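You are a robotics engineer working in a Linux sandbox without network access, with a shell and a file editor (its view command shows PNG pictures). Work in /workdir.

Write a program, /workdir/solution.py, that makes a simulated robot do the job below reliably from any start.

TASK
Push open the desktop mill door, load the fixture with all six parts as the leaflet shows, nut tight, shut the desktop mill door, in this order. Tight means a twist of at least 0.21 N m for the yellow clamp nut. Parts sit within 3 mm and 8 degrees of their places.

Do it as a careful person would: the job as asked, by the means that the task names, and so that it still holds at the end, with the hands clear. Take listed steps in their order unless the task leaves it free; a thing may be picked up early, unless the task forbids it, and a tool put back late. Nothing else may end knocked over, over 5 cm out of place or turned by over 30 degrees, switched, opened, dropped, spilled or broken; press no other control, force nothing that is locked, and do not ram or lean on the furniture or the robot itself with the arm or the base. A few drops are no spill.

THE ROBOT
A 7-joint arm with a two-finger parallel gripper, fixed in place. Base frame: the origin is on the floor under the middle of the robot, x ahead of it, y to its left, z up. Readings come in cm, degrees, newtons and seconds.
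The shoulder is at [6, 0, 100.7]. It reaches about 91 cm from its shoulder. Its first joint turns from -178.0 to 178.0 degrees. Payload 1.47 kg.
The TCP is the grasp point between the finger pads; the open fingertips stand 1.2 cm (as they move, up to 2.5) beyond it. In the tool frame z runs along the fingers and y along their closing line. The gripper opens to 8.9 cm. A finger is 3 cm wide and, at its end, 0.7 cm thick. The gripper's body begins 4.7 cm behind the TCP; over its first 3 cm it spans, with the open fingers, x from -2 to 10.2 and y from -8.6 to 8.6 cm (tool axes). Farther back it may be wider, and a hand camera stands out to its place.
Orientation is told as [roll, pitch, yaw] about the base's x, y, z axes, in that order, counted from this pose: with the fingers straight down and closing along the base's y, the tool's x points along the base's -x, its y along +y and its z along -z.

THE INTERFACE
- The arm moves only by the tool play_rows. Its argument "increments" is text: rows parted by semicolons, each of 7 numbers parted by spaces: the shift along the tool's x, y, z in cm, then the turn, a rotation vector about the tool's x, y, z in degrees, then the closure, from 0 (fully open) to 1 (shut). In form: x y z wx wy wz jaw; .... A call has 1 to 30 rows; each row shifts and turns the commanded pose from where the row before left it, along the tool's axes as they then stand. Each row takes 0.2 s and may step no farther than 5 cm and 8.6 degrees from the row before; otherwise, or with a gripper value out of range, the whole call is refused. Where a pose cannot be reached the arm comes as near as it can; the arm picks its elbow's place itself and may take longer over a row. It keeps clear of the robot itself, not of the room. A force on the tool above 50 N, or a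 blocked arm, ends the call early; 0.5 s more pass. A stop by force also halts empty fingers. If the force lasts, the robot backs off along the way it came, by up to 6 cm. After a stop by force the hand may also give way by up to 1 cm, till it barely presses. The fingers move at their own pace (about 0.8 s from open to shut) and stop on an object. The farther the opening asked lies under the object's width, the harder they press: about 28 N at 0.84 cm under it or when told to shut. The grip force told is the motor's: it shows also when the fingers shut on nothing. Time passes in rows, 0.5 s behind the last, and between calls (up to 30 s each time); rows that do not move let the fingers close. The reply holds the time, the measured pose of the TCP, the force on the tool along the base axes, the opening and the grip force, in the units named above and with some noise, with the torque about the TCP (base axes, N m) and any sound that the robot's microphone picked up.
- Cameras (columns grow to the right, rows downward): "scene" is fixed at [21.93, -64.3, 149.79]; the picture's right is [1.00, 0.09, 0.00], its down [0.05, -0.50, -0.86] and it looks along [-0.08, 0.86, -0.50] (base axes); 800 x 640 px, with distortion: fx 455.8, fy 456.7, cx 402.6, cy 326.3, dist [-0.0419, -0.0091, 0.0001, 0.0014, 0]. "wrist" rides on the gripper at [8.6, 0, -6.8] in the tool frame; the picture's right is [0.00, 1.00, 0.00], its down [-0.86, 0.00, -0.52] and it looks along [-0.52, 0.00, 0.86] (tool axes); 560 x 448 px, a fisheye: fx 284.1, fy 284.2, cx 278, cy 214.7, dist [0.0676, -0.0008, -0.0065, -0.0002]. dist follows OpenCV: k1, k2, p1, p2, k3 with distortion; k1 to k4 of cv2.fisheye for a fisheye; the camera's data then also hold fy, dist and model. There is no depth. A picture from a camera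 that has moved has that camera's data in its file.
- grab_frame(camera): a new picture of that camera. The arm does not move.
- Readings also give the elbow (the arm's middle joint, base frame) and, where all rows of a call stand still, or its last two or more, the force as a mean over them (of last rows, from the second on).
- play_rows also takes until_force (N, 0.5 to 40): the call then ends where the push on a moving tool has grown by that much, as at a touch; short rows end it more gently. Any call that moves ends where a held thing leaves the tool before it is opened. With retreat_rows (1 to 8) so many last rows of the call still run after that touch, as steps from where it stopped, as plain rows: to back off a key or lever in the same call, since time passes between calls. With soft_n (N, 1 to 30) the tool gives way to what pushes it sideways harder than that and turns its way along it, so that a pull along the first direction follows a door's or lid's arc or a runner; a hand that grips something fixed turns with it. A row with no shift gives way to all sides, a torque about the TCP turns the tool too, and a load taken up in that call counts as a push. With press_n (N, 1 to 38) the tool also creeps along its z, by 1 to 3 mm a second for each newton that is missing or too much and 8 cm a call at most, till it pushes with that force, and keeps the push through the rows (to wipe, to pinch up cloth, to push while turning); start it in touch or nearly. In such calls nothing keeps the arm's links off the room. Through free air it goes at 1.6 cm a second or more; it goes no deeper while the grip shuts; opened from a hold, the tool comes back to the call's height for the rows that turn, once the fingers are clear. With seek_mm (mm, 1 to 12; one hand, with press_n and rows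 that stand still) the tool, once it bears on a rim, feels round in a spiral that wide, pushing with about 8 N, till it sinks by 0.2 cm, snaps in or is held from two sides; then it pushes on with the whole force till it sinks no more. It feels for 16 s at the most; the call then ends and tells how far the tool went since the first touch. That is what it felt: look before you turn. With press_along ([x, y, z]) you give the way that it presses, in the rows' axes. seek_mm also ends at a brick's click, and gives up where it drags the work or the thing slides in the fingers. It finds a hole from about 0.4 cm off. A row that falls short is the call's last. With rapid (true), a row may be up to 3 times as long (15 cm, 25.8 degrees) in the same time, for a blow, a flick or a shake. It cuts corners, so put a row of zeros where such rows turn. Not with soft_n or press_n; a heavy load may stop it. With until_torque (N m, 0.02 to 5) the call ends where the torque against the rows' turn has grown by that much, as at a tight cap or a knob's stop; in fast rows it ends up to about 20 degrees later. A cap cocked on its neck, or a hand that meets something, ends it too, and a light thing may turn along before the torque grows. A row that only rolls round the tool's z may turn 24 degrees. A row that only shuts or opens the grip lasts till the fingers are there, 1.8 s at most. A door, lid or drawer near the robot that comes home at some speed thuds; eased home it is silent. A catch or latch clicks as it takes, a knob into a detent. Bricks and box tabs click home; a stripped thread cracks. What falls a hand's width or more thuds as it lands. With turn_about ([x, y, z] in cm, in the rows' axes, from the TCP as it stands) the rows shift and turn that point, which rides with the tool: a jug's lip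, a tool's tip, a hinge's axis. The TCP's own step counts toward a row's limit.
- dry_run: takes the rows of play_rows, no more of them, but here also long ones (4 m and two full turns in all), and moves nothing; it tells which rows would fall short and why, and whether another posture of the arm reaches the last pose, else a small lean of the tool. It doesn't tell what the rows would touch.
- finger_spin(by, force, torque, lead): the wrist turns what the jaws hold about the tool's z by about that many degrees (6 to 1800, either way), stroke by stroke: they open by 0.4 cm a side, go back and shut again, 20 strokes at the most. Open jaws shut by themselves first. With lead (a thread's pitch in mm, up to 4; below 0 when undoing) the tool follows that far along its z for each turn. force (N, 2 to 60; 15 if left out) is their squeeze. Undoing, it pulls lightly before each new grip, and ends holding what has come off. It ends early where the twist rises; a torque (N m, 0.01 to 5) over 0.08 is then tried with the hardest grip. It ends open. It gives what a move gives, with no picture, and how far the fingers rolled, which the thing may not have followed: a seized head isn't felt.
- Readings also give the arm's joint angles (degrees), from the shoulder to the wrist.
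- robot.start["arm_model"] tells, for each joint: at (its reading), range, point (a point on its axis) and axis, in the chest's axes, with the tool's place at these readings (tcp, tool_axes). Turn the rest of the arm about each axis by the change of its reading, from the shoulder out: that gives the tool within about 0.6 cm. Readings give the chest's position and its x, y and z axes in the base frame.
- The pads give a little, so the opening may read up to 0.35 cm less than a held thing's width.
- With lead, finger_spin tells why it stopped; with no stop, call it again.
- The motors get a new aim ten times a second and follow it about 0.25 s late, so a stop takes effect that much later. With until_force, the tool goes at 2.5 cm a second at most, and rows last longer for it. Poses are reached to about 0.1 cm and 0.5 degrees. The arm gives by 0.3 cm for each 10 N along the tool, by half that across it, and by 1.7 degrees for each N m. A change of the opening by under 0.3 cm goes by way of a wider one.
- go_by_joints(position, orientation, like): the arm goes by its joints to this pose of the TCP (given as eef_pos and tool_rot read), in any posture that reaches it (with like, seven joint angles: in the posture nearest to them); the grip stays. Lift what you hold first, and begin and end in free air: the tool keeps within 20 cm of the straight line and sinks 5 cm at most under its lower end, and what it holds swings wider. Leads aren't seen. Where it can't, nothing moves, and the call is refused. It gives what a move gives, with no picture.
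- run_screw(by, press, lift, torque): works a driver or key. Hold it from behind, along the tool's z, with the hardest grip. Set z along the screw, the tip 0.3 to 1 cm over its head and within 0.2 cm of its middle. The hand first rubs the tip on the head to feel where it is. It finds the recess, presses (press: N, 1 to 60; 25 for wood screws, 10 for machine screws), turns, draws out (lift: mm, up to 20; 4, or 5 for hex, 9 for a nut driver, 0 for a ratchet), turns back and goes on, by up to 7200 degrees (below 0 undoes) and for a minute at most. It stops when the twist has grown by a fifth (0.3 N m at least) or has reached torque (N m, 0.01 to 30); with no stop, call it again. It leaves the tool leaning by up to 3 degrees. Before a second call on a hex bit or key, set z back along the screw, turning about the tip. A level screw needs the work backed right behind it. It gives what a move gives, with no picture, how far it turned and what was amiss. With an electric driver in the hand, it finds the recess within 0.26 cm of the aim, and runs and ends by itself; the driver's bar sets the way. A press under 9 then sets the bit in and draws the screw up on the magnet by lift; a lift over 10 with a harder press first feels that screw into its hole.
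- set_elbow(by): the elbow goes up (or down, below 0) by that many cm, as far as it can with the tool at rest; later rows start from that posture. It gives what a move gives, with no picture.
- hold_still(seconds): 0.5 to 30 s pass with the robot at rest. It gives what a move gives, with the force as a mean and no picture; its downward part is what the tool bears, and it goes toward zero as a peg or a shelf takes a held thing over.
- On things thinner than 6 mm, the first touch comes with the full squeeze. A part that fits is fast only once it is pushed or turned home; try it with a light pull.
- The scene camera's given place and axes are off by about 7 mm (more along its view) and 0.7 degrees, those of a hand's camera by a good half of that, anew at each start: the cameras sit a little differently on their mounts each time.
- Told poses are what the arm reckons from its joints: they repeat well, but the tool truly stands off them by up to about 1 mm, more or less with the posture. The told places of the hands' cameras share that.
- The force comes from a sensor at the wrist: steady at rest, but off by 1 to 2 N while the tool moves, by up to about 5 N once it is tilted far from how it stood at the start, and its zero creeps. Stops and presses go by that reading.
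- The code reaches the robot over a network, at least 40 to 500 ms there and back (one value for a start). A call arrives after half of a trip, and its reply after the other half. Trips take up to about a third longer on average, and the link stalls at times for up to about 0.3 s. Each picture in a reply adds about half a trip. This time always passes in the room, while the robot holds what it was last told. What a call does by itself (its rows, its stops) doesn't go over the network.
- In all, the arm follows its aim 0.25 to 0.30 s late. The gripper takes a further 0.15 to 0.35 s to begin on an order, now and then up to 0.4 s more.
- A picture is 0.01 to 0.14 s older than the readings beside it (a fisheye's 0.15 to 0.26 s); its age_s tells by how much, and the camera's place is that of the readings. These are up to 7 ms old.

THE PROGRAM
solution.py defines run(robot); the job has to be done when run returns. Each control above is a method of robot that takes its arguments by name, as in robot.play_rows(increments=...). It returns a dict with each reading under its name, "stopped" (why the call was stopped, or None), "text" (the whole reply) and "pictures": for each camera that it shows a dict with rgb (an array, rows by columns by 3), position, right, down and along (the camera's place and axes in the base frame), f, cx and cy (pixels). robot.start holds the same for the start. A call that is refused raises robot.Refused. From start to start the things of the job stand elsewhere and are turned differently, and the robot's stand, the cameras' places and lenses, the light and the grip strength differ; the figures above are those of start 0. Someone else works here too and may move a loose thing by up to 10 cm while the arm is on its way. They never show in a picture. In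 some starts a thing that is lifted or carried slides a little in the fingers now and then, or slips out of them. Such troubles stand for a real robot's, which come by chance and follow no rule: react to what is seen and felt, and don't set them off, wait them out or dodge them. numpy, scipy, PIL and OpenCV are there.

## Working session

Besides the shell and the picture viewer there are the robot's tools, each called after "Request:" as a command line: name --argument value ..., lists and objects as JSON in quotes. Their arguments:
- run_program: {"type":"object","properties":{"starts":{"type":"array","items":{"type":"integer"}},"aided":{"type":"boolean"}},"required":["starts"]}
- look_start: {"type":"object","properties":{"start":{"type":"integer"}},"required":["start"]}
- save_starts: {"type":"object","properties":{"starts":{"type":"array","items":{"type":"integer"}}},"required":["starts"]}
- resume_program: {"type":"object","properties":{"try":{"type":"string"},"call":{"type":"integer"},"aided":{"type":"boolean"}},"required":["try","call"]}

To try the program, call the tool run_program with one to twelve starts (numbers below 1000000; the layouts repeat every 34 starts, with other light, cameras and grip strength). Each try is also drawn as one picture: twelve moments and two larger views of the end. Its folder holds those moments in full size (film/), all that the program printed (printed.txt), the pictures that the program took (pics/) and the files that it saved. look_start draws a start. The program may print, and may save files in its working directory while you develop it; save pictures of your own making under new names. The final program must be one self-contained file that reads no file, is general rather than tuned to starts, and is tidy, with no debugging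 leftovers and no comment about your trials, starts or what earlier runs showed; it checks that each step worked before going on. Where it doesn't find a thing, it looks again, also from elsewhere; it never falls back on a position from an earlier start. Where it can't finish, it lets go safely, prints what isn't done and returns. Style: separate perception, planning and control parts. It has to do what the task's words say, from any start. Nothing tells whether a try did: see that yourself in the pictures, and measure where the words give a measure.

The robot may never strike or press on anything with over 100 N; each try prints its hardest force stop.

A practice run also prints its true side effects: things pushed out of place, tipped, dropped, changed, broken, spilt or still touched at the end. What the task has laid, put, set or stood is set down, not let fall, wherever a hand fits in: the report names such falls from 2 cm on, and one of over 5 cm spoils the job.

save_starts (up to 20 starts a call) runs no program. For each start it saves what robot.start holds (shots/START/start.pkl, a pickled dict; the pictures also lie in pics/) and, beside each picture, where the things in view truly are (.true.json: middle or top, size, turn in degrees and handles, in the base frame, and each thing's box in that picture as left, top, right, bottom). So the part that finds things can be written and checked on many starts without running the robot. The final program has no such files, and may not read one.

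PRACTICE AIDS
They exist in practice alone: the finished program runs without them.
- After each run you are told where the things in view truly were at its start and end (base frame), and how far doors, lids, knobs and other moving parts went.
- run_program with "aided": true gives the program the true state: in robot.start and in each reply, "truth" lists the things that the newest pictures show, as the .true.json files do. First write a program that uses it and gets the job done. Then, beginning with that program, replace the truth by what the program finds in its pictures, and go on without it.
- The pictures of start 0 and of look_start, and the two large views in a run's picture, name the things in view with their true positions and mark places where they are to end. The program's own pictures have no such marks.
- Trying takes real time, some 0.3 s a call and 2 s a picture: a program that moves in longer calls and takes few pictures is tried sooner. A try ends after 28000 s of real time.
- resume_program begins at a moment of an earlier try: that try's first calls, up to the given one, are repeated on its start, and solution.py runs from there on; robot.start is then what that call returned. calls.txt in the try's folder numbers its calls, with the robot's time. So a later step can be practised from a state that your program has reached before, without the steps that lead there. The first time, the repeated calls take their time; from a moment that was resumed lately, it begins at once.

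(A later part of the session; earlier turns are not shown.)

```bash
cd /workdir; ls; ls dev; wc -l dev/src/*; ls runs | tail -30
```

```text
dev
pics
runs
shots
solution.py
start0
a.png
b.png
build.sh
c.png
cal1.py
cal2.py
collect.py
crop.py
drop.py
e1.py
e2.py
e3.py
e4.py
e5.py
e6.py
ed.py
hand.py
lay.py
lib0.py
m0.npy
m6.npy
m_scene0.png
m_scene1.png
m_scene2.png
m_wrist0.png
m_wrist1.png
m_wrist2.png
mont.py
o1.txt
o2.txt
p.py
replay.py
show.sh
sol.py
src
summ.py
survey.py
t1.py
t10.py
t11.py
t12.py
t13.py
t14.py
t15.py
t16.py
t17.py
t2.py
t3.py
t4.py
t5.py
t6.py
t7.py
t8.py
t9.py
vis.py
wrap.py
  310 dev/src/1_model.py
  445 dev/src/2_perception.py
  373 dev/src/3_planning.py
  105 dev/src/4_control.py
  390 dev/src/5_job.py
 1623 total
013_start12
013_start13
013_start15
013_start2
013_start20
013_start4
013_start5
013_start6
013_start7
013_start9
014_start48
014_start50
014_start51
014_start52
014_start53
014_start55
014_start56
014_start57
014_start58
014_start59
014_start60
014_start61
015_start62
015_start63
015_start64
015_start65
015_start66
015_start67
015_start71
015_start76
```

```bash
cd /workdir; cat dev/src/1_model.py
```

```text
"""Open the desktop mill, load and clamp its fixture as the leaflet shows, and shut the mill.

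Lengths are in cm and angles in degrees. Poses are 4 x 4 matrices, in the base frame unless said
otherwise. The file has five parts: model, perception, planning, control and the job itself.
"""
import itertools
from collections import namedtuple

import cv2
import numpy as np
from scipy import ndimage
from scipy.sparse.csgraph import dijkstra
from scipy.spatial.transform import Rotation

# ======================================================================================
# Model: geometry, and the shapes of the hand, the mill and the parts
# ======================================================================================

UP = np.array([0.0, 0.0, 1.0])
FINGERS_DOWN = np.diag([-1.0, 1.0, -1.0])
Box = namedtuple("Box", "pose half")


class Trouble(Exception):
    """A step did not work; it may be tried again."""


def make_pose(position=(0, 0, 0), rotation=np.eye(3)):
    pose = np.tile(np.eye(4), np.shape(rotation)[:-2] + (1, 1))
    pose[..., :3, :3], pose[..., :3, 3] = rotation, position
    return pose


def turn(vector):
    return Rotation.from_rotvec(vector, degrees=True).as_matrix()


def turn_vector(rotation):
    return Rotation.from_matrix(rotation).as_rotvec(degrees=True)


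def flat_pose(x, y, z, yaw=0.0):
    return make_pose((x, y, z), turn(UP * yaw))


def shifted(pose, shift):
    return make_pose(pose[..., :3, 3] + shift, pose[..., :3, :3])


def inverse(pose):
    return np.linalg.inv(pose)


def apply(pose, points):
    return np.asarray(points, float) @ pose[:3, :3].T + pose[:3, 3]


def length(vectors):
    return np.linalg.norm(vectors, axis=-1)


def unit(vectors):
    return vectors / np.maximum(length(vectors), 1e-12)[..., None]


def heading(vector):
    return np.degrees(np.arctan2(vector[..., 1], vector[..., 0]))


def wrap(angle):
    return (angle + 180.0) % 360.0 - 180.0


def angle_between(a, b):
    return np.degrees(np.arccos(np.clip(a @ b, -1.0, 1.0)))


def pose_gap(a, b):
    """The distance and the angle between two poses."""
    return length(a[:3, 3] - b[:3, 3]), length(turn_vector(a[:3, :3].T @ b[:3, :3]))


def make_box(x0, x1, y0, y1, z0, z1):
    low, high = np.array([x0, y0, z0], float), np.array([x1, y1, z1], float)
    return Box(make_pose((low + high) / 2), np.abs(high - low) / 2)


def placed(pose, boxes):
    return [Box(pose @ box.pose, box.half) for box in boxes]


def corners(box):
    return apply(box.pose, np.array(list(itertools.product((-1, 1), repeat=3))) * box.half)


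def ring(radius, z, count=28):
    angles = np.arange(count) * 2 * np.pi / count
    return np.c_[radius * np.cos(angles), radius * np.sin(angles), np.full(count, z)]


def box_distance(points, box):
    """Distance of points from a box; below zero inside it."""
    out = np.abs((points - box.pose[:3, 3]) @ box.pose[:3, :3]) - box.half
    deepest = np.maximum(np.maximum(out[..., 0], out[..., 1]), out[..., 2])
    np.maximum(out, 0.0, out=out)
    return np.sqrt(np.einsum("...i,...i", out, out)) + np.minimum(deepest, 0.0)


def hidden(eye, points, boxes):
    """Whether any of the boxes lies between the eye and each point."""
    blocked = np.zeros(len(points), bool)
    for box in boxes:
        origin = (eye - box.pose[:3, 3]) @ box.pose[:3, :3]
        rays = (points - eye) @ box.pose[:3, :3] + 1e-12
        a, b = (-box.half - origin) / rays, (box.half - origin) / rays
        enter, leave = np.minimum(a, b).max(1), np.maximum(a, b).min(1)
        blocked |= (enter < leave) & (enter < 0.98) & (leave > 0)
    return blocked


# The hand, in the tool frame.
FULL_OPENING = 8.88
FINGER_HALF_WIDTH = 1.5
FINGER_THICKNESS = 0.735


def fingertip(opening):
    """How far the fingertips stand beyond the TCP; their links swing forward as they close."""
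    return np.sqrt(5.5 ** 2 - (3.55 - (FULL_OPENING - opening) / 2) ** 2) - 3.05


def finger_boxes(opening):
    tip, inner = fingertip(opening), opening / 2
    return [make_box(-FINGER_HALF_WIDTH, FINGER_HALF_WIDTH, side * inner, side * (inner + thick),
                     tip - back, tip - front)
            for side in (1, -1) for thick, front, back in ((FINGER_THICKNESS, 0, 1.7), (1.25, 1.7, 4.0))]


def body_boxes(opening):
    tip, inner = fingertip(opening), opening / 2
    links = [make_box(-wide, wide, side * inner, side * (inner + thick), tip - back, tip - front)
             for side in (1, -1)
             for wide, thick, front, back in ((1.5, 2.4, 4.0, 6.0), (1.2, 5.4 - 0.14 * opening, 5.6, 9.6))]
    camera = Box(make_pose((9.4, 0, -8.6), turn((0, -31, 0))), np.array([1.6, 1.6, 1.3]))
    return links + [camera, make_box(-2.2, 2.2, -5.1, 5.1, -7.7, -4.7),
                    make_box(-3.4, 3.4, -5.0, 5.0, -12.0, -7.7), make_box(-3.8, 3.8, -4.6, 4.6, -18.0, -12.0),
                    make_box(-5.7, -3.2, -1.9, 1.9, -12.8, -8.0)]


# The mill, in its own frame: the origin is on the table under the fixture's stud, x runs into the
# mill and y the way the door opens.
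TABLE_HEIGHT = 74.0
PLATE_TOP = 5.9
STUD_TOP = 10.0
DOOR_TRAVEL = 31.0
HANDLE = np.array([-15.1, -12.7, 14.0])
HANDLE_RADIUS, HANDLE_HALF_LENGTH = 0.6, 5.0
PIN_HOLES = np.array([[4.6, 4.3, PLATE_TOP], [4.6, -4.3, PLATE_TOP]])
PIN_HOLE_RADIUS = 0.43
TABLE = make_box(-150, 150, -150, 150, -10, 0)
MILL_FLOOR = make_box(-11.8, 17.6, -18.2, 16.0, 0, 3.5)
PLATE = make_box(-4.4, 5.9, -7.9, 7.9, 0, PLATE_TOP)
SIDE_WALL = make_box(-11.8, 17.6, -18.3, -16.5, 3.0, 20.6)
MILL_BODY = [
    SIDE_WALL,
    make_box(-13.6, 36.0, -18.4, 49.0, 0, 3.0),  # plinth
    make_box(-11.8, 17.6, 14.0, 49.0, 0, 20.7),  # cabinet that the door slides over
    make_box(17.4, 36.0, -18.3, 49.0, 0, 33.0),  # rear housing
    make_box(12.8, 17.6, -3.0, 3.0, 10.7, 16.7),  # spindle
]
STUD = make_box(-0.4, 0.4, -0.4, 0.4, PLATE_TOP, STUD_TOP)
PEGS = make_box(1.5, 2.1, -1.25, 1.25, PLATE_TOP, 8.2)
DOOR = make_box(-11.8, 17.6, -16.4, 16.6, 3.0, 20.7)
DOOR_HANDLE = make_box(-15.7, -11.8, -13.3, -12.1, 9.0, 19.0)
PIN_HOLDER = make_box(-15.0, -11.4, -31.2, -23.8, 0, 1.6)

# The leaflet's frame is on the table under the middle of its lower edge; the sheet leans back in it.
SHEET = make_pose((0, 0, 0.4), turn((0, -61, 0)))
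LEAFLET = placed(SHEET, [make_box(0, 30, -21, 21, -3, 0)])

BEVEL = 0.07  # on the edges of the blanks and the bar


class Kind:
    """A kind of part: a coloured box or cylinder round the origin, perhaps on a thinner foot."""

    def __init__(self, name, colour, half, foot=0.0, foot_radius=0.0, finger_lift=0.25):
        self.name, self.colour, self.half = name, colour, np.array(half)
        self.foot, self.foot_radius, self.round = foot, foot_radius, foot > 0
        self.finger_lift = finger_lift  # the fingertips stay this far above the body's underside
        self.boxes = [Box(np.eye(4), self.half)]
        if self.round:
            self.body = np.vstack([ring(half[0], half[2]), ring(half[0], -half[2])])
            self.solid = np.vstack([self.body, ring(foot_radius, -half[2] - foot)])
            self.boxes.append(make_box(*(-foot_radius, foot_radius) * 2, -half[2] - foot, -half[2]))
        else:
            self.body = self.solid = np.vstack([corners(Box(np.eye(4), self.half - BEVEL * (1 - axis)))
                                                for axis in np.eye(3)])

    def depth(self, rotation):
        """How far the part reaches below its origin."""
        return -(self.solid @ rotation[2]).min()

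    def rests(self):
        """The rotations in which it can lie on a flat surface, the upright one first."""
        return [turn(v) for v in ((0, 0, 0), (0, 90, 0), (180, 0, 0) if self.round else (90, 0, 0))]

    def symmetries(self):
        """The turns that leave it as it was."""
        turns = np.arange(0, 360, 15)[:, None] * UP if self.round else np.vstack([np.zeros(3), 180 * np.eye(3)])
        return make_pose(rotation=turn(turns))

    def misturn(self, pose, wanted):
        """Its angle from the wanted pose, its symmetries aside."""
        if self.round:
            return angle_between(pose[:3, 2], wanted[:3, 2])
        return min(pose_gap(pose, wanted @ same)[1] for same in self.symmetries())

    def lean(self, pose):
        """Its angle from upright; a box is upright either way up."""
        angle = angle_between(pose[:3, 2], UP)
        return angle if self.round else min(angle, 180 - angle)


PIN = Kind("stop pin", "red", (0.7, 0.7, 1.0), foot=1.2, foot_radius=0.4)
BLANK = Kind("brass blank", "yellow", (3.0, 2.2, 0.9), finger_lift=0.7)
BAR = Kind("clamp bar", "blue", (1.4, 4.2, 0.6), finger_lift=0.42)
NUT = Kind("clamp nut", "yellow", (1.62, 1.62, 0.6), foot=0.6, foot_radius=0.9, finger_lift=-0.2)
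KINDS = (PIN, BLANK, BAR, NUT)

# The places in the leaflet's order. entry: the height over the place at which a part meets its hole,
# pocket or stud. slack: how far over the place it may be let go, where the fingers fit no deeper.
Seat = namedtuple("Seat", "name kind place entry slack")
SEATS = (
    Seat("left stop pin", PIN, (4.6, 4.3, 6.9), 1.2, 0.5),
    Seat("right stop pin", PIN, (4.6, -4.3, 6.9), 1.2, 0.5),
    Seat("left blank", BLANK, (0, 4.3, 6.4), 0.4, 0.1),
    Seat("right blank", BLANK, (0, -4.3, 6.4), 0.4, 0.1),
    Seat("clamp bar", BAR, (0, 0, 7.9), 2.7, 0.9),
    Seat("clamp nut", NUT, (0, 0, 10.4), 0.8, 0.0),
)
NUT_HOME = 9.7


class Part:
    def __init__(self, kind, pose):
        self.kind, self.pose = kind, pose

    @property
    def position(self):
        return self.pose[:3, 3]

    def boxes(self):
        return placed(self.pose, self.kind.boxes)


class Scene:
    """What is known of the workplace."""

    def __init__(self):
        self.mill = None
        self.leaflet = None
        self.door = 0.0
        self.loose = []
        self.seated = {}

    @property
    def yaw(self):
        return heading(self.mill[:3, 0])

    def point(self, *place):
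        return apply(self.mill, place)

    def local(self, point):
        return apply(inverse(self.mill), point)

    def seat_pose(self, seat):
        return self.mill @ make_pose(seat.place)

    def sits_in(self, seat, pose):
        """Whether a part at this pose is in the seat; the nut may be anywhere along its thread."""
        wanted = self.seat_pose(seat)
        if seat.kind is NUT:
            wanted[2, 3] = np.clip(pose[2, 3], TABLE_HEIGHT + NUT_HOME, wanted[2, 3])
        return pose_gap(pose, wanted)[0] < 0.3 and seat.kind.misturn(pose, wanted) < 6

    def supports(self):
        """The boxes that a loose part may lie on."""
        blanks = [part.boxes()[0] for part in self.seated.values() if not part.kind.round]
        return placed(self.mill, [TABLE, MILL_FLOOR, PLATE, PIN_HOLDER]) + blanks

    def sinking(self, kind, pose):
        """How deep a part at this pose would be in the table or in the mill's floor."""
        points = apply(inverse(self.mill) @ pose, kind.body)
        return max(0.0, *(-box_distance(points, box).min() for box in (TABLE, MILL_FLOOR)))

    def walls(self):
        """The boxes that are big enough to hide a part."""
        door = placed(self.mill @ make_pose((0, self.door, 0)), [DOOR])
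        leaflet = [] if self.leaflet is None else placed(self.leaflet, LEAFLET)
        return placed(self.mill, MILL_BODY) + door + leaflet

    def obstacles(self, without=None, handle=True):
        boxes = self.walls() + placed(self.mill, [TABLE, MILL_FLOOR, PLATE, PIN_HOLDER, STUD, PEGS])
        if handle:
            boxes += placed(self.mill @ make_pose((0, self.door, 0)), [DOOR_HANDLE])
        parts = self.loose + list(self.seated.values())
        return boxes + [box for part in parts if part is not without for box in part.boxes()]
```

```bash
cd /workdir; cat dev/src/3_planning.py
```

```text
# ======================================================================================
# Planning: from poses to grasps and routes
# ======================================================================================

Place = namedtuple("Place", "pose entry slack")
Plan = namedtuple("Plan", "part grasp width place cost")
Held = namedtuple("Held", "kind grip width")
Setting = namedtuple("Setting", "pose rise cost")
Leg = namedtuple("Leg", "poses near")

HOVER = 5.0  # the hand comes straight down from this height
GRASP_PLAY, RELEASE_PLAY = 1.2, 0.5  # by how much the fingers stand wider than the part
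CAGE_OPENING = 4.6
FINGER_MARGIN, BODY_MARGIN, NEAR = 0.1, 0.5, 1.0
ROW_SHIFT, ROW_TURN = 2.5, 7.0
STEEPEST_LEAN = 63.0


def box_gaps(poses, moving, fixed, far=2.5):
    """For each pose and each box that moves with it, the gap to the nearest fixed box (separating axes)."""
    own = poses[:, None] @ np.array([box.pose for box in moving])
    own_half = np.array([box.half for box in moving])
    gaps = np.full(own.shape[:2], far)
    for box in fixed:
        i, j = np.nonzero(box_distance(own[..., :3, 3], box) - length(own_half) < gaps)
        if len(i):
            local = inverse(box.pose) @ own[i, j]
            sides = local[:, :3, :3].transpose(0, 2, 1)
            crossed = unit(np.cross(sides[:, :, None], np.eye(3)).reshape(-1, 9, 3) + 1e-9)
            axes = np.concatenate([np.broadcast_to(np.eye(3), sides.shape), sides, crossed], 1)
            apart = (np.abs(axes @ local[:, :3, 3:]) - np.abs(axes @ local[:, :3, :3]) @ own_half[j, :, None])[..., 0]
            gaps[i, j] = np.minimum(gaps[i, j], (apart - np.abs(axes) @ box.half).max(1))
    return gaps


class Kinematics:
    """The arm's reach. A station is a tool pose as x, y, z, unwound yaw and lean about x and y."""

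    EASY = np.array([(-160, 160), (-95, 100), (-80, 80), (50, 168), (-130, 130), (-50, 140), (-145, 145)])
    SPARE = np.array([12, 15, 40, 10, 40, 30, 24])

    def __init__(self, start):
        model = start["arm_model"]
        chest = make_pose(start["chest position"], np.transpose(start["chest axes"]))
        self.angles = np.array(model["at"])
        self.points = apply(chest, model["point"])
        self.axes = unit(np.array(model["axis"]) @ chest[:3, :3].T)
        self.tool = chest @ make_pose(model["tcp"], np.transpose(model["tool_axes"]))
        self.shoulder = self.points[1]

    def stations(self, poses, roll=0.0):
        """The yaw is unwound so that the last joint stands within half a turn of roll."""
        ahead = poses[..., :3, 2]
        lean = unit(np.cross(ahead, UP)) * angle_between(ahead, -UP)[..., None]
        middle = heading(poses[..., :3, 3] - self.shoulder) - 180 - roll
        yaw = middle + wrap(heading(-(turn(-lean) @ poses[..., :3, :3])[..., 0]) - middle)
        return np.concatenate([poses[..., :3, 3], yaw[..., None], lean[..., :2]], -1)

    @staticmethod
    def poses(stations):
        lean = turn(stations[:, 4:] @ np.eye(2, 3))
        return make_pose(stations[:, :3], lean @ turn(stations[:, 3:4] * UP) @ FINGERS_DOWN)

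    def forward(self, angles):
        """The tool's poses, and the points and axes of the joints."""
        frames, points, axes = np.tile(np.eye(4), (len(angles), 1, 1)), [], []
        for point, axis, change in zip(self.points, self.axes, (angles - self.angles).T):
            points.append(frames[:, :3] @ np.r_[point, 1])
            axes.append(frames[:, :3, :3] @ axis)
            rotation = turn(change[:, None] * axis)
            frames = frames @ make_pose(point - rotation @ point, rotation)
        return frames @ self.tool, np.stack(points, 1), np.stack(axes, 1)

    def solve(self, stations):
        """With the elbow up: the strain (1 at the limit of reach or of a joint) and the joints' points."""
        goals = self.poses(stations)
        bearing = heading(stations[:, :3] - self.shoulder)
        angles = np.tile([0.0, 15, 0, 110, 0, 55, 0], (len(stations), 1))
        angles[:, 0], angles[:, 6] = bearing, bearing - 180 - stations[:, 3]
        upright = np.array([0, 0, 4e-4, 0, 1e-4, 0, 0])
        for _ in range(14):
            tools, points, axes = self.forward(angles)
            miss = np.c_[goals[:, :3, 3] - tools[:, :3, 3],
                         0.4 * turn_vector(goals[:, :3, :3] @ tools[:, :3, :3].transpose(0, 2, 1))]
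            slopes = np.concatenate([np.radians(np.cross(axes, tools[:, None, :3, 3] - points)), 0.4 * axes], 2)
            step = np.linalg.solve(slopes @ slopes.transpose(0, 2, 1) + np.diag(upright / 8 + 2e-4),
                                   slopes @ miss[..., None] - (upright / 8 * angles)[..., None])[..., 0]
            angles += step / np.maximum(1, np.abs(step).max(1, keepdims=True) / 20)
        beyond = np.maximum(self.EASY[:, 0] - angles, angles - self.EASY[:, 1]) / self.SPARE
        return np.maximum(beyond.max(1), 0) + 2 * np.maximum(length(miss) - 0.3, 0), points


def grasp_choices(part):
    """Tool poses whose pads get a good hold of the part, with their costs, for each width of the part."""
    kind, rotation = part.kind, part.pose[:3, :3]
    if kind.round:
        closings = {2 * kind.half[0]: ring(1, 0, 24)}
        touch = np.linspace(-0.95, 0.95, 20)[:, None] * UP * kind.half
        offsets, least_hold = (0, -0.5, 0.5, -1.0, 1.0), 0.4
    else:
        closings = {2 * half: np.array([axis, -axis]) for half, axis in zip(kind.half, np.eye(3))}
        touch = np.array(list(itertools.product(np.linspace(-0.9, 0.9, 10), repeat=3))) * kind.half
        offsets, least_hold = (0, -0.5, 0.5, -1.3, 1.3, -2.2, 2.2), 0.12
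    for width, directions in closings.items():
        tip, poses, costs = fingertip(width), [], []
        for closing in directions @ rotation.T:
            if abs(closing[2]) > 0.55:
                continue
            side = unit(np.cross(UP, closing))
            down = np.cross(side, closing)
            underside = (kind.body @ rotation.T @ down).max()
            lifts = {kind.finger_lift: 0.0, 0.22: 0.3} if kind.lean(part.pose) < 45 else {0.22: 0.0, 1.2: 0.0}
            for pitch in (0, -10, 10, -20, 20, -30, 30, -45, 45, -60, 60):
                axes = np.c_[side, closing, down] @ turn((0, pitch, 0))
                for offset, (lift, extra) in itertools.product(offsets, lifts.items()):
                    depth = min(underside, 3.7 - underside) - lift - FINGER_HALF_WIDTH * abs(axes[:, 0] @ down)
                    poses.append(make_pose(part.position + offset * side + depth * down - tip * axes[:, 2], axes))
                    costs.append(extra + 0.7 * abs(offset) + 6 * max(width + GRASP_PLAY - FULL_OPENING, 0))
        if poses:
            poses = np.array(poses)
            local = (inverse(poses) @ part.pose)[:, :3] @ np.c_[touch, np.ones(len(touch))].T
            hold = ((np.abs(local[:, 0]) < FINGER_HALF_WIDTH) & (local[:, 2] < tip)).mean(1)
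            good = hold >= least_hold
            yield width, poses[good], (np.array(costs) + 2 * least_hold / np.maximum(hold, 0.01))[good]


def grasp_opening(width):
    return min(width + GRASP_PLAY, FULL_OPENING)


class Planner:
    def __init__(self, kinematics, scene):
        self.kinematics, self.scene = kinematics, scene
        self.failures = []  # tool poses at which something went wrong; they are shunned

    # ---- What a pose costs

    def slack(self, poses, opening, obstacles, held=None):
        """By how much the hand and what it holds stay clear, beyond their margins."""
        boxes = finger_boxes(opening) + body_boxes(opening)
        margins = [FINGER_MARGIN if box.pose[2, 3] > -4.5 else BODY_MARGIN for box in boxes]
        if held:
            boxes += placed(held.grip, held.kind.boxes)
            margins += [FINGER_MARGIN] * len(held.kind.boxes)
        return (box_gaps(poses, boxes, obstacles) - margins).min(1)

    def strain(self, stations):
        """Zero where the arm is at ease; over 1 where it is out of reach or its links come near the mill."""
        strain, joints = self.kinematics.solve(stations)
        ahead = self.kinematics.poses(stations)[:, :3, 2]
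        balls = [(joints[:, 3] + share * (joints[:, 5] - joints[:, 3]), 7.0) for share in (0, 0.3, 0.6, 0.8)]
        balls += [(joints[:, 5], 6.0)] + [(stations[:, :3] - back * ahead, 4.6) for back in (20, 25)]
        centres, radii = np.array([ball[0] for ball in balls]), np.array([[ball[1]] for ball in balls])
        solids = self.scene.walls() + placed(self.scene.mill, [TABLE])
        gap = np.min([(box_distance(centres, box) - radii).min(0) for box in solids], 0)
        return np.maximum(strain, (3.0 - gap) / 2.2)

    def shunned(self, poses):
        """How many of the failures lie near each pose."""
        return sum((length(poses[:, :3, 3] - bad[:3, 3]) < 2.5)
                   & (np.einsum("nij,ij->n", poses[:, :3, :3], bad[:3, :3]) > 2.9) for bad in self.failures)

    def rate(self, poses, opening, obstacles, heights=(0.0, HOVER / 2, HOVER), roomy=0.6):
        """The cost of coming straight down to each pose; infinite where that can't be done."""
        lean = angle_between(poses[:, :3, 2], -UP)
        costs = np.where(lean < STEEPEST_LEAN, lean / 20 + (lean / 30) ** 2 + 4 * self.shunned(poses), np.inf)
        for height in heights:
            live = np.isfinite(costs)
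            slack = self.slack(shifted(poses[live], height * UP), opening, obstacles)
            costs[live] += np.where(slack < 0, np.inf, np.maximum(1 - slack / roomy, 0))
        for height in {heights[0], heights[-1]}:
            live = np.isfinite(costs)
            if live.any():
                strain = self.strain(self.kinematics.stations(shifted(poses[live], height * UP)))
                costs[live] += np.where(strain > 1, np.inf, 1.5 * strain)
        return costs

    def turning(self, poses, yaw):
        """A small cost for the wrist's turn from an unwound yaw."""
        return np.abs(self.kinematics.stations(poses)[:, 3] - yaw) / 200

    def wrist_yaw(self, point, yaw):
        """The unwound yaw of a hand at this point that is turned by yaw against the mill."""
        return self.kinematics.stations(make_pose(point, turn(UP * (self.scene.yaw + yaw)) @ FINGERS_DOWN))[3]

    # ---- Looking, and the door

    def look_pose(self, target, distance, yaw, camera):
        """A tool pose whose camera has the target in the part of its picture that the fingers leave free."""
        tilt = np.cross(unit((target - self.kinematics.shoulder) * (1, 1, 0)), UP)
        rotations = np.array([turn(tilt * lean) @ turn(UP * (self.scene.yaw + spin)) @ FINGERS_DOWN
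                              for lean in (0, -15, 15, 30, 45) for spin in range(0, 360, 15)])
        sights = rotations @ (-0.33, 0, 0.94)
        for away in (distance, distance + 8, distance + 16):
            eyes = target - away * sights
            poses = make_pose(eyes - rotations @ camera, rotations)
            costs = self.rate(poses, FULL_OPENING, self.scene.obstacles(), (-1.5, 0.0), roomy=1.5)
            costs += 4 * self.turning(poses, self.wrist_yaw(target, yaw))
            costs += 20 * hidden(target, eyes, self.scene.walls())
            if np.isfinite(costs.min()):
                return poses[costs.argmin()]
        raise Trouble("no place to look from")

    def cage_pose(self, slide):
        """A tool pose with the door's handle loosely between the fingers, that can follow it to slide."""
        scene = self.scene
        rotations = np.array([scene.mill[:3, :3] @ turn(UP * yaw) @ turn((roll, 0, 0)) @ turn((0, -pitch, 0))
                              @ turn(UP * flip) @ FINGERS_DOWN
                              for yaw in (0, -15, 15, 30) for roll in (0, 12, 24) for pitch in (0, 15, 30, 45)
                              for flip in (0, 180)])
        knob = scene.point(*HANDLE + (0, scene.door, HANDLE_HALF_LENGTH - 1.0))
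        poses = make_pose(knob - rotations[:, :, 2] * (fingertip(CAGE_OPENING) - 1.5), rotations)
        way = scene.mill[:3, 1] * (slide - scene.door + np.sign(slide - scene.door) * CAGE_OPENING / 2)
        costs = self.rate(poses, CAGE_OPENING, scene.obstacles()) + 2 * np.abs(poses[:, :3, 1] @ scene.mill[:3, 0])
        beside = placed(scene.mill, MILL_BODY + [DOOR])
        for share in (0.5, 1.0):
            costs += self.rate(shifted(poses, share * way), CAGE_OPENING, beside)
        if not np.isfinite(costs.min()):
            raise Trouble("the door's handle is out of reach")
        return poses[costs.argmin()]

    # ---- Grasping and setting down

    def settings(self, kind, grips, width, place, obstacles):
        """For each grip, the best tool pose that has the part at the place, and how far short of it to let go."""
        poses = (place.pose @ kind.symmetries() @ inverse(grips)[:, None]).reshape(-1, 4, 4)
        costs, rises = np.full(len(poses), np.inf), np.zeros(len(poses))
        for rise in np.arange(0, place.slack + 0.01, 0.2):
            left = np.nonzero(np.isinf(costs))[0]
            costs[left] = self.rate(shifted(poses[left], rise * UP), width + RELEASE_PLAY, obstacles) + 4 * rise
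            rises[left] = rise
        costs += self.turning(poses, self.wrist_yaw(place.pose[:3, 3], -15))
        best = costs.reshape(len(grips), -1).argmin(1) + np.arange(len(grips)) * (len(poses) // len(grips))
        return [Setting(poses[i], rises[i], costs[i]) for i in best]

    def setting(self, held, place):
        setting = self.settings(held.kind, held.grip[None], held.width, place, self.scene.obstacles())[0]
        return setting if np.isfinite(setting.cost) else None

    def grasps(self, part, obstacles):
        """The grasps that can be done, as (width, poses, costs) with the cheapest first."""
        groups = []
        for width, poses, costs in grasp_choices(part):
            costs = costs + self.rate(poses, grasp_opening(width), obstacles)
            costs += self.turning(poses, self.wrist_yaw(self.scene.point(0, 0, 0), -15))
            order = np.argsort(costs)[:np.isfinite(costs).sum()]
            groups.append((width, poses[order], costs[order]))
        return groups

    def pair(self, part, grasps, place, obstacles):
        """The cheapest of the grasps with which the part can be set on the place, or None."""
        best = None
        for width, poses, costs in grasps:
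            for first in range(0, len(poses), 16):
                if best and costs[first] > best.cost - 2:
                    break
                batch = poses[first:first + 16]
                settings = self.settings(part.kind, inverse(batch) @ part.pose, width, place, obstacles)
                totals = costs[first:first + 16] + [setting.cost for setting in settings]
                if totals.min() < (best.cost if best else np.inf):
                    best = Plan(part, batch[totals.argmin()], width, place, totals.min())
        return best

    def transfer(self, part, place):
        obstacles = self.scene.obstacles(without=part)
        return self.pair(part, self.grasps(part, obstacles), place, obstacles)

    def free_places(self, kind, rest, obstacles):
        """Places on the table with room round them, for a part in this resting rotation."""
        spots = apply(self.scene.mill, list(itertools.product(range(-14, 8, 3), range(-48, -29, 3), [0])))
        room = np.min([box_distance(spots + UP, box) for box in obstacles if box.half[0] < TABLE.half[0]], 0)
        reach = length((spots - self.kinematics.shoulder)[:, :2])
        for spot in spots[np.argsort(np.abs(reach - 46) / 8 - np.minimum(room, 9))[:3]]:
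            for yaw in [0] if kind.round and abs(rest[2, 2]) > 0.5 else range(0, 360 if kind.round else 180, 45):
                pose = make_pose(spot + UP * kind.depth(rest), turn(UP * (self.scene.yaw + yaw)) @ rest)
                yield Place(pose, 0.0, 0.25)

    def relay(self, part, place):
        """A plan that sets the part down where, or more nearly the way up that, it can be grasped for the place."""
        kind, obstacles = part.kind, self.scene.obstacles(without=part)
        grasps, nearer = self.grasps(part, obstacles), None
        for rest in kind.rests():
            for between in self.free_places(kind, rest, obstacles):
                plan = self.pair(part, grasps, between, obstacles)
                if plan:
                    moved = Part(kind, between.pose)
                    if place is None or self.pair(moved, self.grasps(moved, obstacles), place, obstacles):
                        return plan
                    nearer = nearer or plan
        return nearer

    def spin_pose(self, nut):
        """An upright tool pose round the nut, with the wrist free to roll both ways."""
        centre = nut.position + UP * (fingertip(2 * NUT.half[0]) - NUT.half[2] + 0.1)
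        return make_pose(centre, turn(UP * (heading(centre - self.kinematics.shoulder) - 150)) @ FINGERS_DOWN)

    # ---- Routes

    def waypoints(self, start, goal):
        """Stations between two stations: round the front of the side wall and over it."""
        scene = self.scene
        spots = [end[:3] + shift for end in (start, goal) for shift in (0 * UP, 5 * UP)]
        for end in (start, goal):
            x, y, z = scene.local(end[:3])
            spots += [scene.point(x, y, 29), scene.point(x, y, 39), scene.point(x, -33 if y < -17 else -2, z)]
        spots += [scene.point(*spot) for spot in (
            (-20, -27, 10), (-20, -9, 10), (-20, -27, 15), (-20, -8, 15), (-9, -2, 15),
            (-6, -34, 10), (-6, -33, 29), (-6, -3, 29), (-14, -18, 39))]
        bearing = heading(scene.point(-20, -18, 0) - self.kinematics.shoulder)
        yaws = [start[3], goal[3]] + [bearing - (bearing - scene.yaw - yaw) % 360 for yaw in (0, -30, -90, 90)]
        postures = [start[3:], goal[3:]] + [(yaw, 0, 0) for yaw in yaws]
        return np.array([np.r_[spot, posture] for spot in spots for posture in postures])

    def stretch(self, a, b, spare_room, leaving):
        """The straight way between two stations: its legs and its extra cost, infinite if it is barred."""
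        rows = int(max(length(b[:3] - a[:3]) / ROW_SHIFT, (abs(b[3] - a[3]) + length(b[4:] - a[4:])) / ROW_TURN)) + 1
        stations = np.linspace(a, b, 3 * rows + 1)
        poses = self.kinematics.poses(stations)
        slack, spare = spare_room(poses)
        if spare.min() < (min(spare[0], 0) if leaving else 0) - 0.05:
            return [], np.inf
        strain = self.strain(stations[::3])
        if strain.max() > (max(strain[0], 1) if leaving else 1) + 0.1:
            return [], np.inf
        near = ndimage.minimum_filter1d(slack, 7, mode="nearest")[2::3] < NEAR
        legs = [Leg([poses[3 * row + 3] for row in run], close)
                for close, run in itertools.groupby(range(rows), key=lambda row: near[row])]
        shunned = np.max(self.shunned(poses[len(poses) // 2 if leaving else 0:]))
        return legs, 2 * near.sum() + 2 * (strain ** 2).sum() + 60 * shunned

    def search_route(self, start, goal, opening, held, room):
        """The cheapest way through the waypoints, or None. Away from its ends it keeps this much room."""
        obstacles = self.scene.obstacles()

        def spare_room(poses):
            slack = self.slack(poses, opening, obstacles, held)
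            away = np.minimum(length(poses[:, :3, 3] - start[:3]), length(poses[:, :3, 3] - goal[:3]))
            return slack, slack - room * np.clip(away / 10 - 0.2, 0, 1)

        nodes = self.waypoints(start, goal)
        free = (spare_room(self.kinematics.poses(nodes))[1] > 0) & (self.strain(nodes) < 1.1)
        nodes = np.vstack([start, goal, nodes[free]])
        steps = nodes[:, None] - nodes
        heights = np.maximum((nodes[:, None, 2] + nodes[:, 2]) / 2 - TABLE_HEIGHT - 12, 0)
        costs = length(steps[..., :3]) * (1 + heights / 8 * bool(held)) + 0.1 * length(steps[..., 3:]) + 4
        costs[np.array([hidden(node[:3], nodes[:, :3], self.scene.walls()) for node in nodes])] = np.inf
        legs, untried = {}, np.ones(costs.shape, bool)
        while len(legs) < 1200:
            doubt = 1 + untried * (0.2 + len(legs) / 300)
            totals, before = dijkstra(costs * doubt, indices=0, return_predecessors=True)
            if np.isinf(totals[1]):
                break
            path = [1]
            while path[0] != 0:
                path.insert(0, before[path[0]])
            edges = list(zip(path, path[1:]))
            if not any(untried[edge] for edge in edges):
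                return [leg for edge in edges for leg in legs[edge]]
            for a, b in (edge for edge in edges if untried[edge]):
                legs[a, b], extra = self.stretch(nodes[a], nodes[b], spare_room, leaving=a == 0)
                costs[a, b], untried[a, b] = costs[a, b] + extra, False
        return None

    def route(self, start, roll, goal, opening, held=None):
        """The legs of a free way for the tool. A held part is kept low where there is room for that."""
        start, goal = self.kinematics.stations(start, roll), self.kinematics.stations(goal)
        for room in (NEAR, 0.3):
            legs = self.search_route(start, goal, opening, held, room)
            if legs:
                return legs
        raise Trouble("no free way for the hand")
```

```bash
cd /workdir; cat dev/src/4_control.py
```

```text
# ======================================================================================
# Control: from poses to the robot's calls
# ======================================================================================

MOST_ROWS = 30
CREEP = 0.15  # cm a row where a touch is expected


class Arm:
    """Every move returns why it was stopped, or None."""

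    def __init__(self, robot):
        self.robot, self.reading = robot, robot.start
        self.jaw = max(1 - self.opening / FULL_OPENING, 0.0)
        self.mount = inverse(self.pose) @ told_camera(self.picture("wrist"))

    @property
    def pose(self):
        rotation = Rotation.from_euler("xyz", self.reading["tool_rot"], degrees=True).as_matrix()
        return make_pose(self.reading["eef_pos"], rotation @ FINGERS_DOWN)

    @property
    def opening(self):
        return self.reading["opening"]

    @property
    def joints(self):
        return self.reading["joint angles"]

    def picture(self, camera):
        return self.robot.grab_frame(camera=camera)["pictures"][camera]

    def look(self):
        self.rest()
        return View(self.picture("wrist"), self.pose @ self.mount, self.pose, self.opening)

    def calibrate(self):
        """Finds how the hand camera sits on its mount, from the fingers at several openings."""
        views = []
        for opening in (3.0, 6.0, FULL_OPENING):
            self.open(opening)
            self.rest()
            views.append(View(self.picture("wrist"), self.mount, np.eye(4), self.opening))
        fit = fit_fingers(views)
        if fit.quality < 0.6:
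            raise Trouble("the fingers are not seen clearly")
        self.mount = inverse(fit.pose) @ self.mount

    def rest(self):
        self.reading = self.robot.hold_still(seconds=0.5)

    def play(self, rows, **options):
        text = "; ".join(" ".join(f"{value:.4f}" for value in (*row, self.jaw)) for row in rows)
        self.reading = self.robot.play_rows(increments=text, **options)
        return self.reading["stopped"]

    def follow(self, poses, **options):
        for first in range(0, len(poses), MOST_ROWS):
            chain = np.array([self.pose, *poses[first:first + MOST_ROWS]])
            steps = inverse(chain[:-1]) @ chain[1:]
            stopped = self.play(np.c_[steps[:, :3, 3], turn_vector(steps[:, :3, :3])], **options)
            if stopped:
                return stopped
        return None

    def move(self, goal, guard, step=0.5):
        """In a straight line, till the force grows by guard."""
        start = self.pose
        shift, twist = goal[:3, 3] - start[:3, 3], turn_vector(goal[:3, :3] @ start[:3, :3].T)
        count = int(max(length(shift) / step, length(twist) / ROW_TURN)) + 1
        shares = np.arange(1, count + 1)[:, None] / count
        return self.follow(make_pose(start[:3, 3] + shares * shift, turn(shares * twist) @ start[:3, :3]),
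                           until_force=guard)

    def shift(self, by, guard, step=0.5):
        return self.move(shifted(self.pose, by), guard, step)

    def seek(self, force):
        """Presses down and feels round for the hole."""
        return self.play(np.zeros((8, 6)), press_n=force, seek_mm=3.5, press_along=(-self.pose[2, :3]).tolist())

    def open(self, opening):
        jaw = max(1 - opening / FULL_OPENING, 0.0)
        if abs(jaw - self.jaw) * FULL_OPENING > 0.3:
            self.jaw = jaw
            self.play(np.zeros((1, 6)))

    def squeeze(self):
        self.open(0.0)

    def spin(self, by, torque, lead):
        self.reading = self.robot.finger_spin(by=by, torque=torque, lead=lead)
        self.jaw = 1 - self.opening / FULL_OPENING
        return self.reading["stopped"]

    def wrench(self, by, torque):
        """Rolls slowly about the tool's z, till the twist grows by torque."""
        return self.play(np.tile((0, 0, 0, 0, 0, by / MOST_ROWS), (MOST_ROWS, 1)), until_torque=torque)

    def keep_elbow_up(self):
        swing = np.sin(np.radians(self.joints[2])) * np.sin(np.radians(self.joints[1]))
        if abs(swing) > 0.25:
            self.reading = self.robot.set_elbow(by=12)
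```

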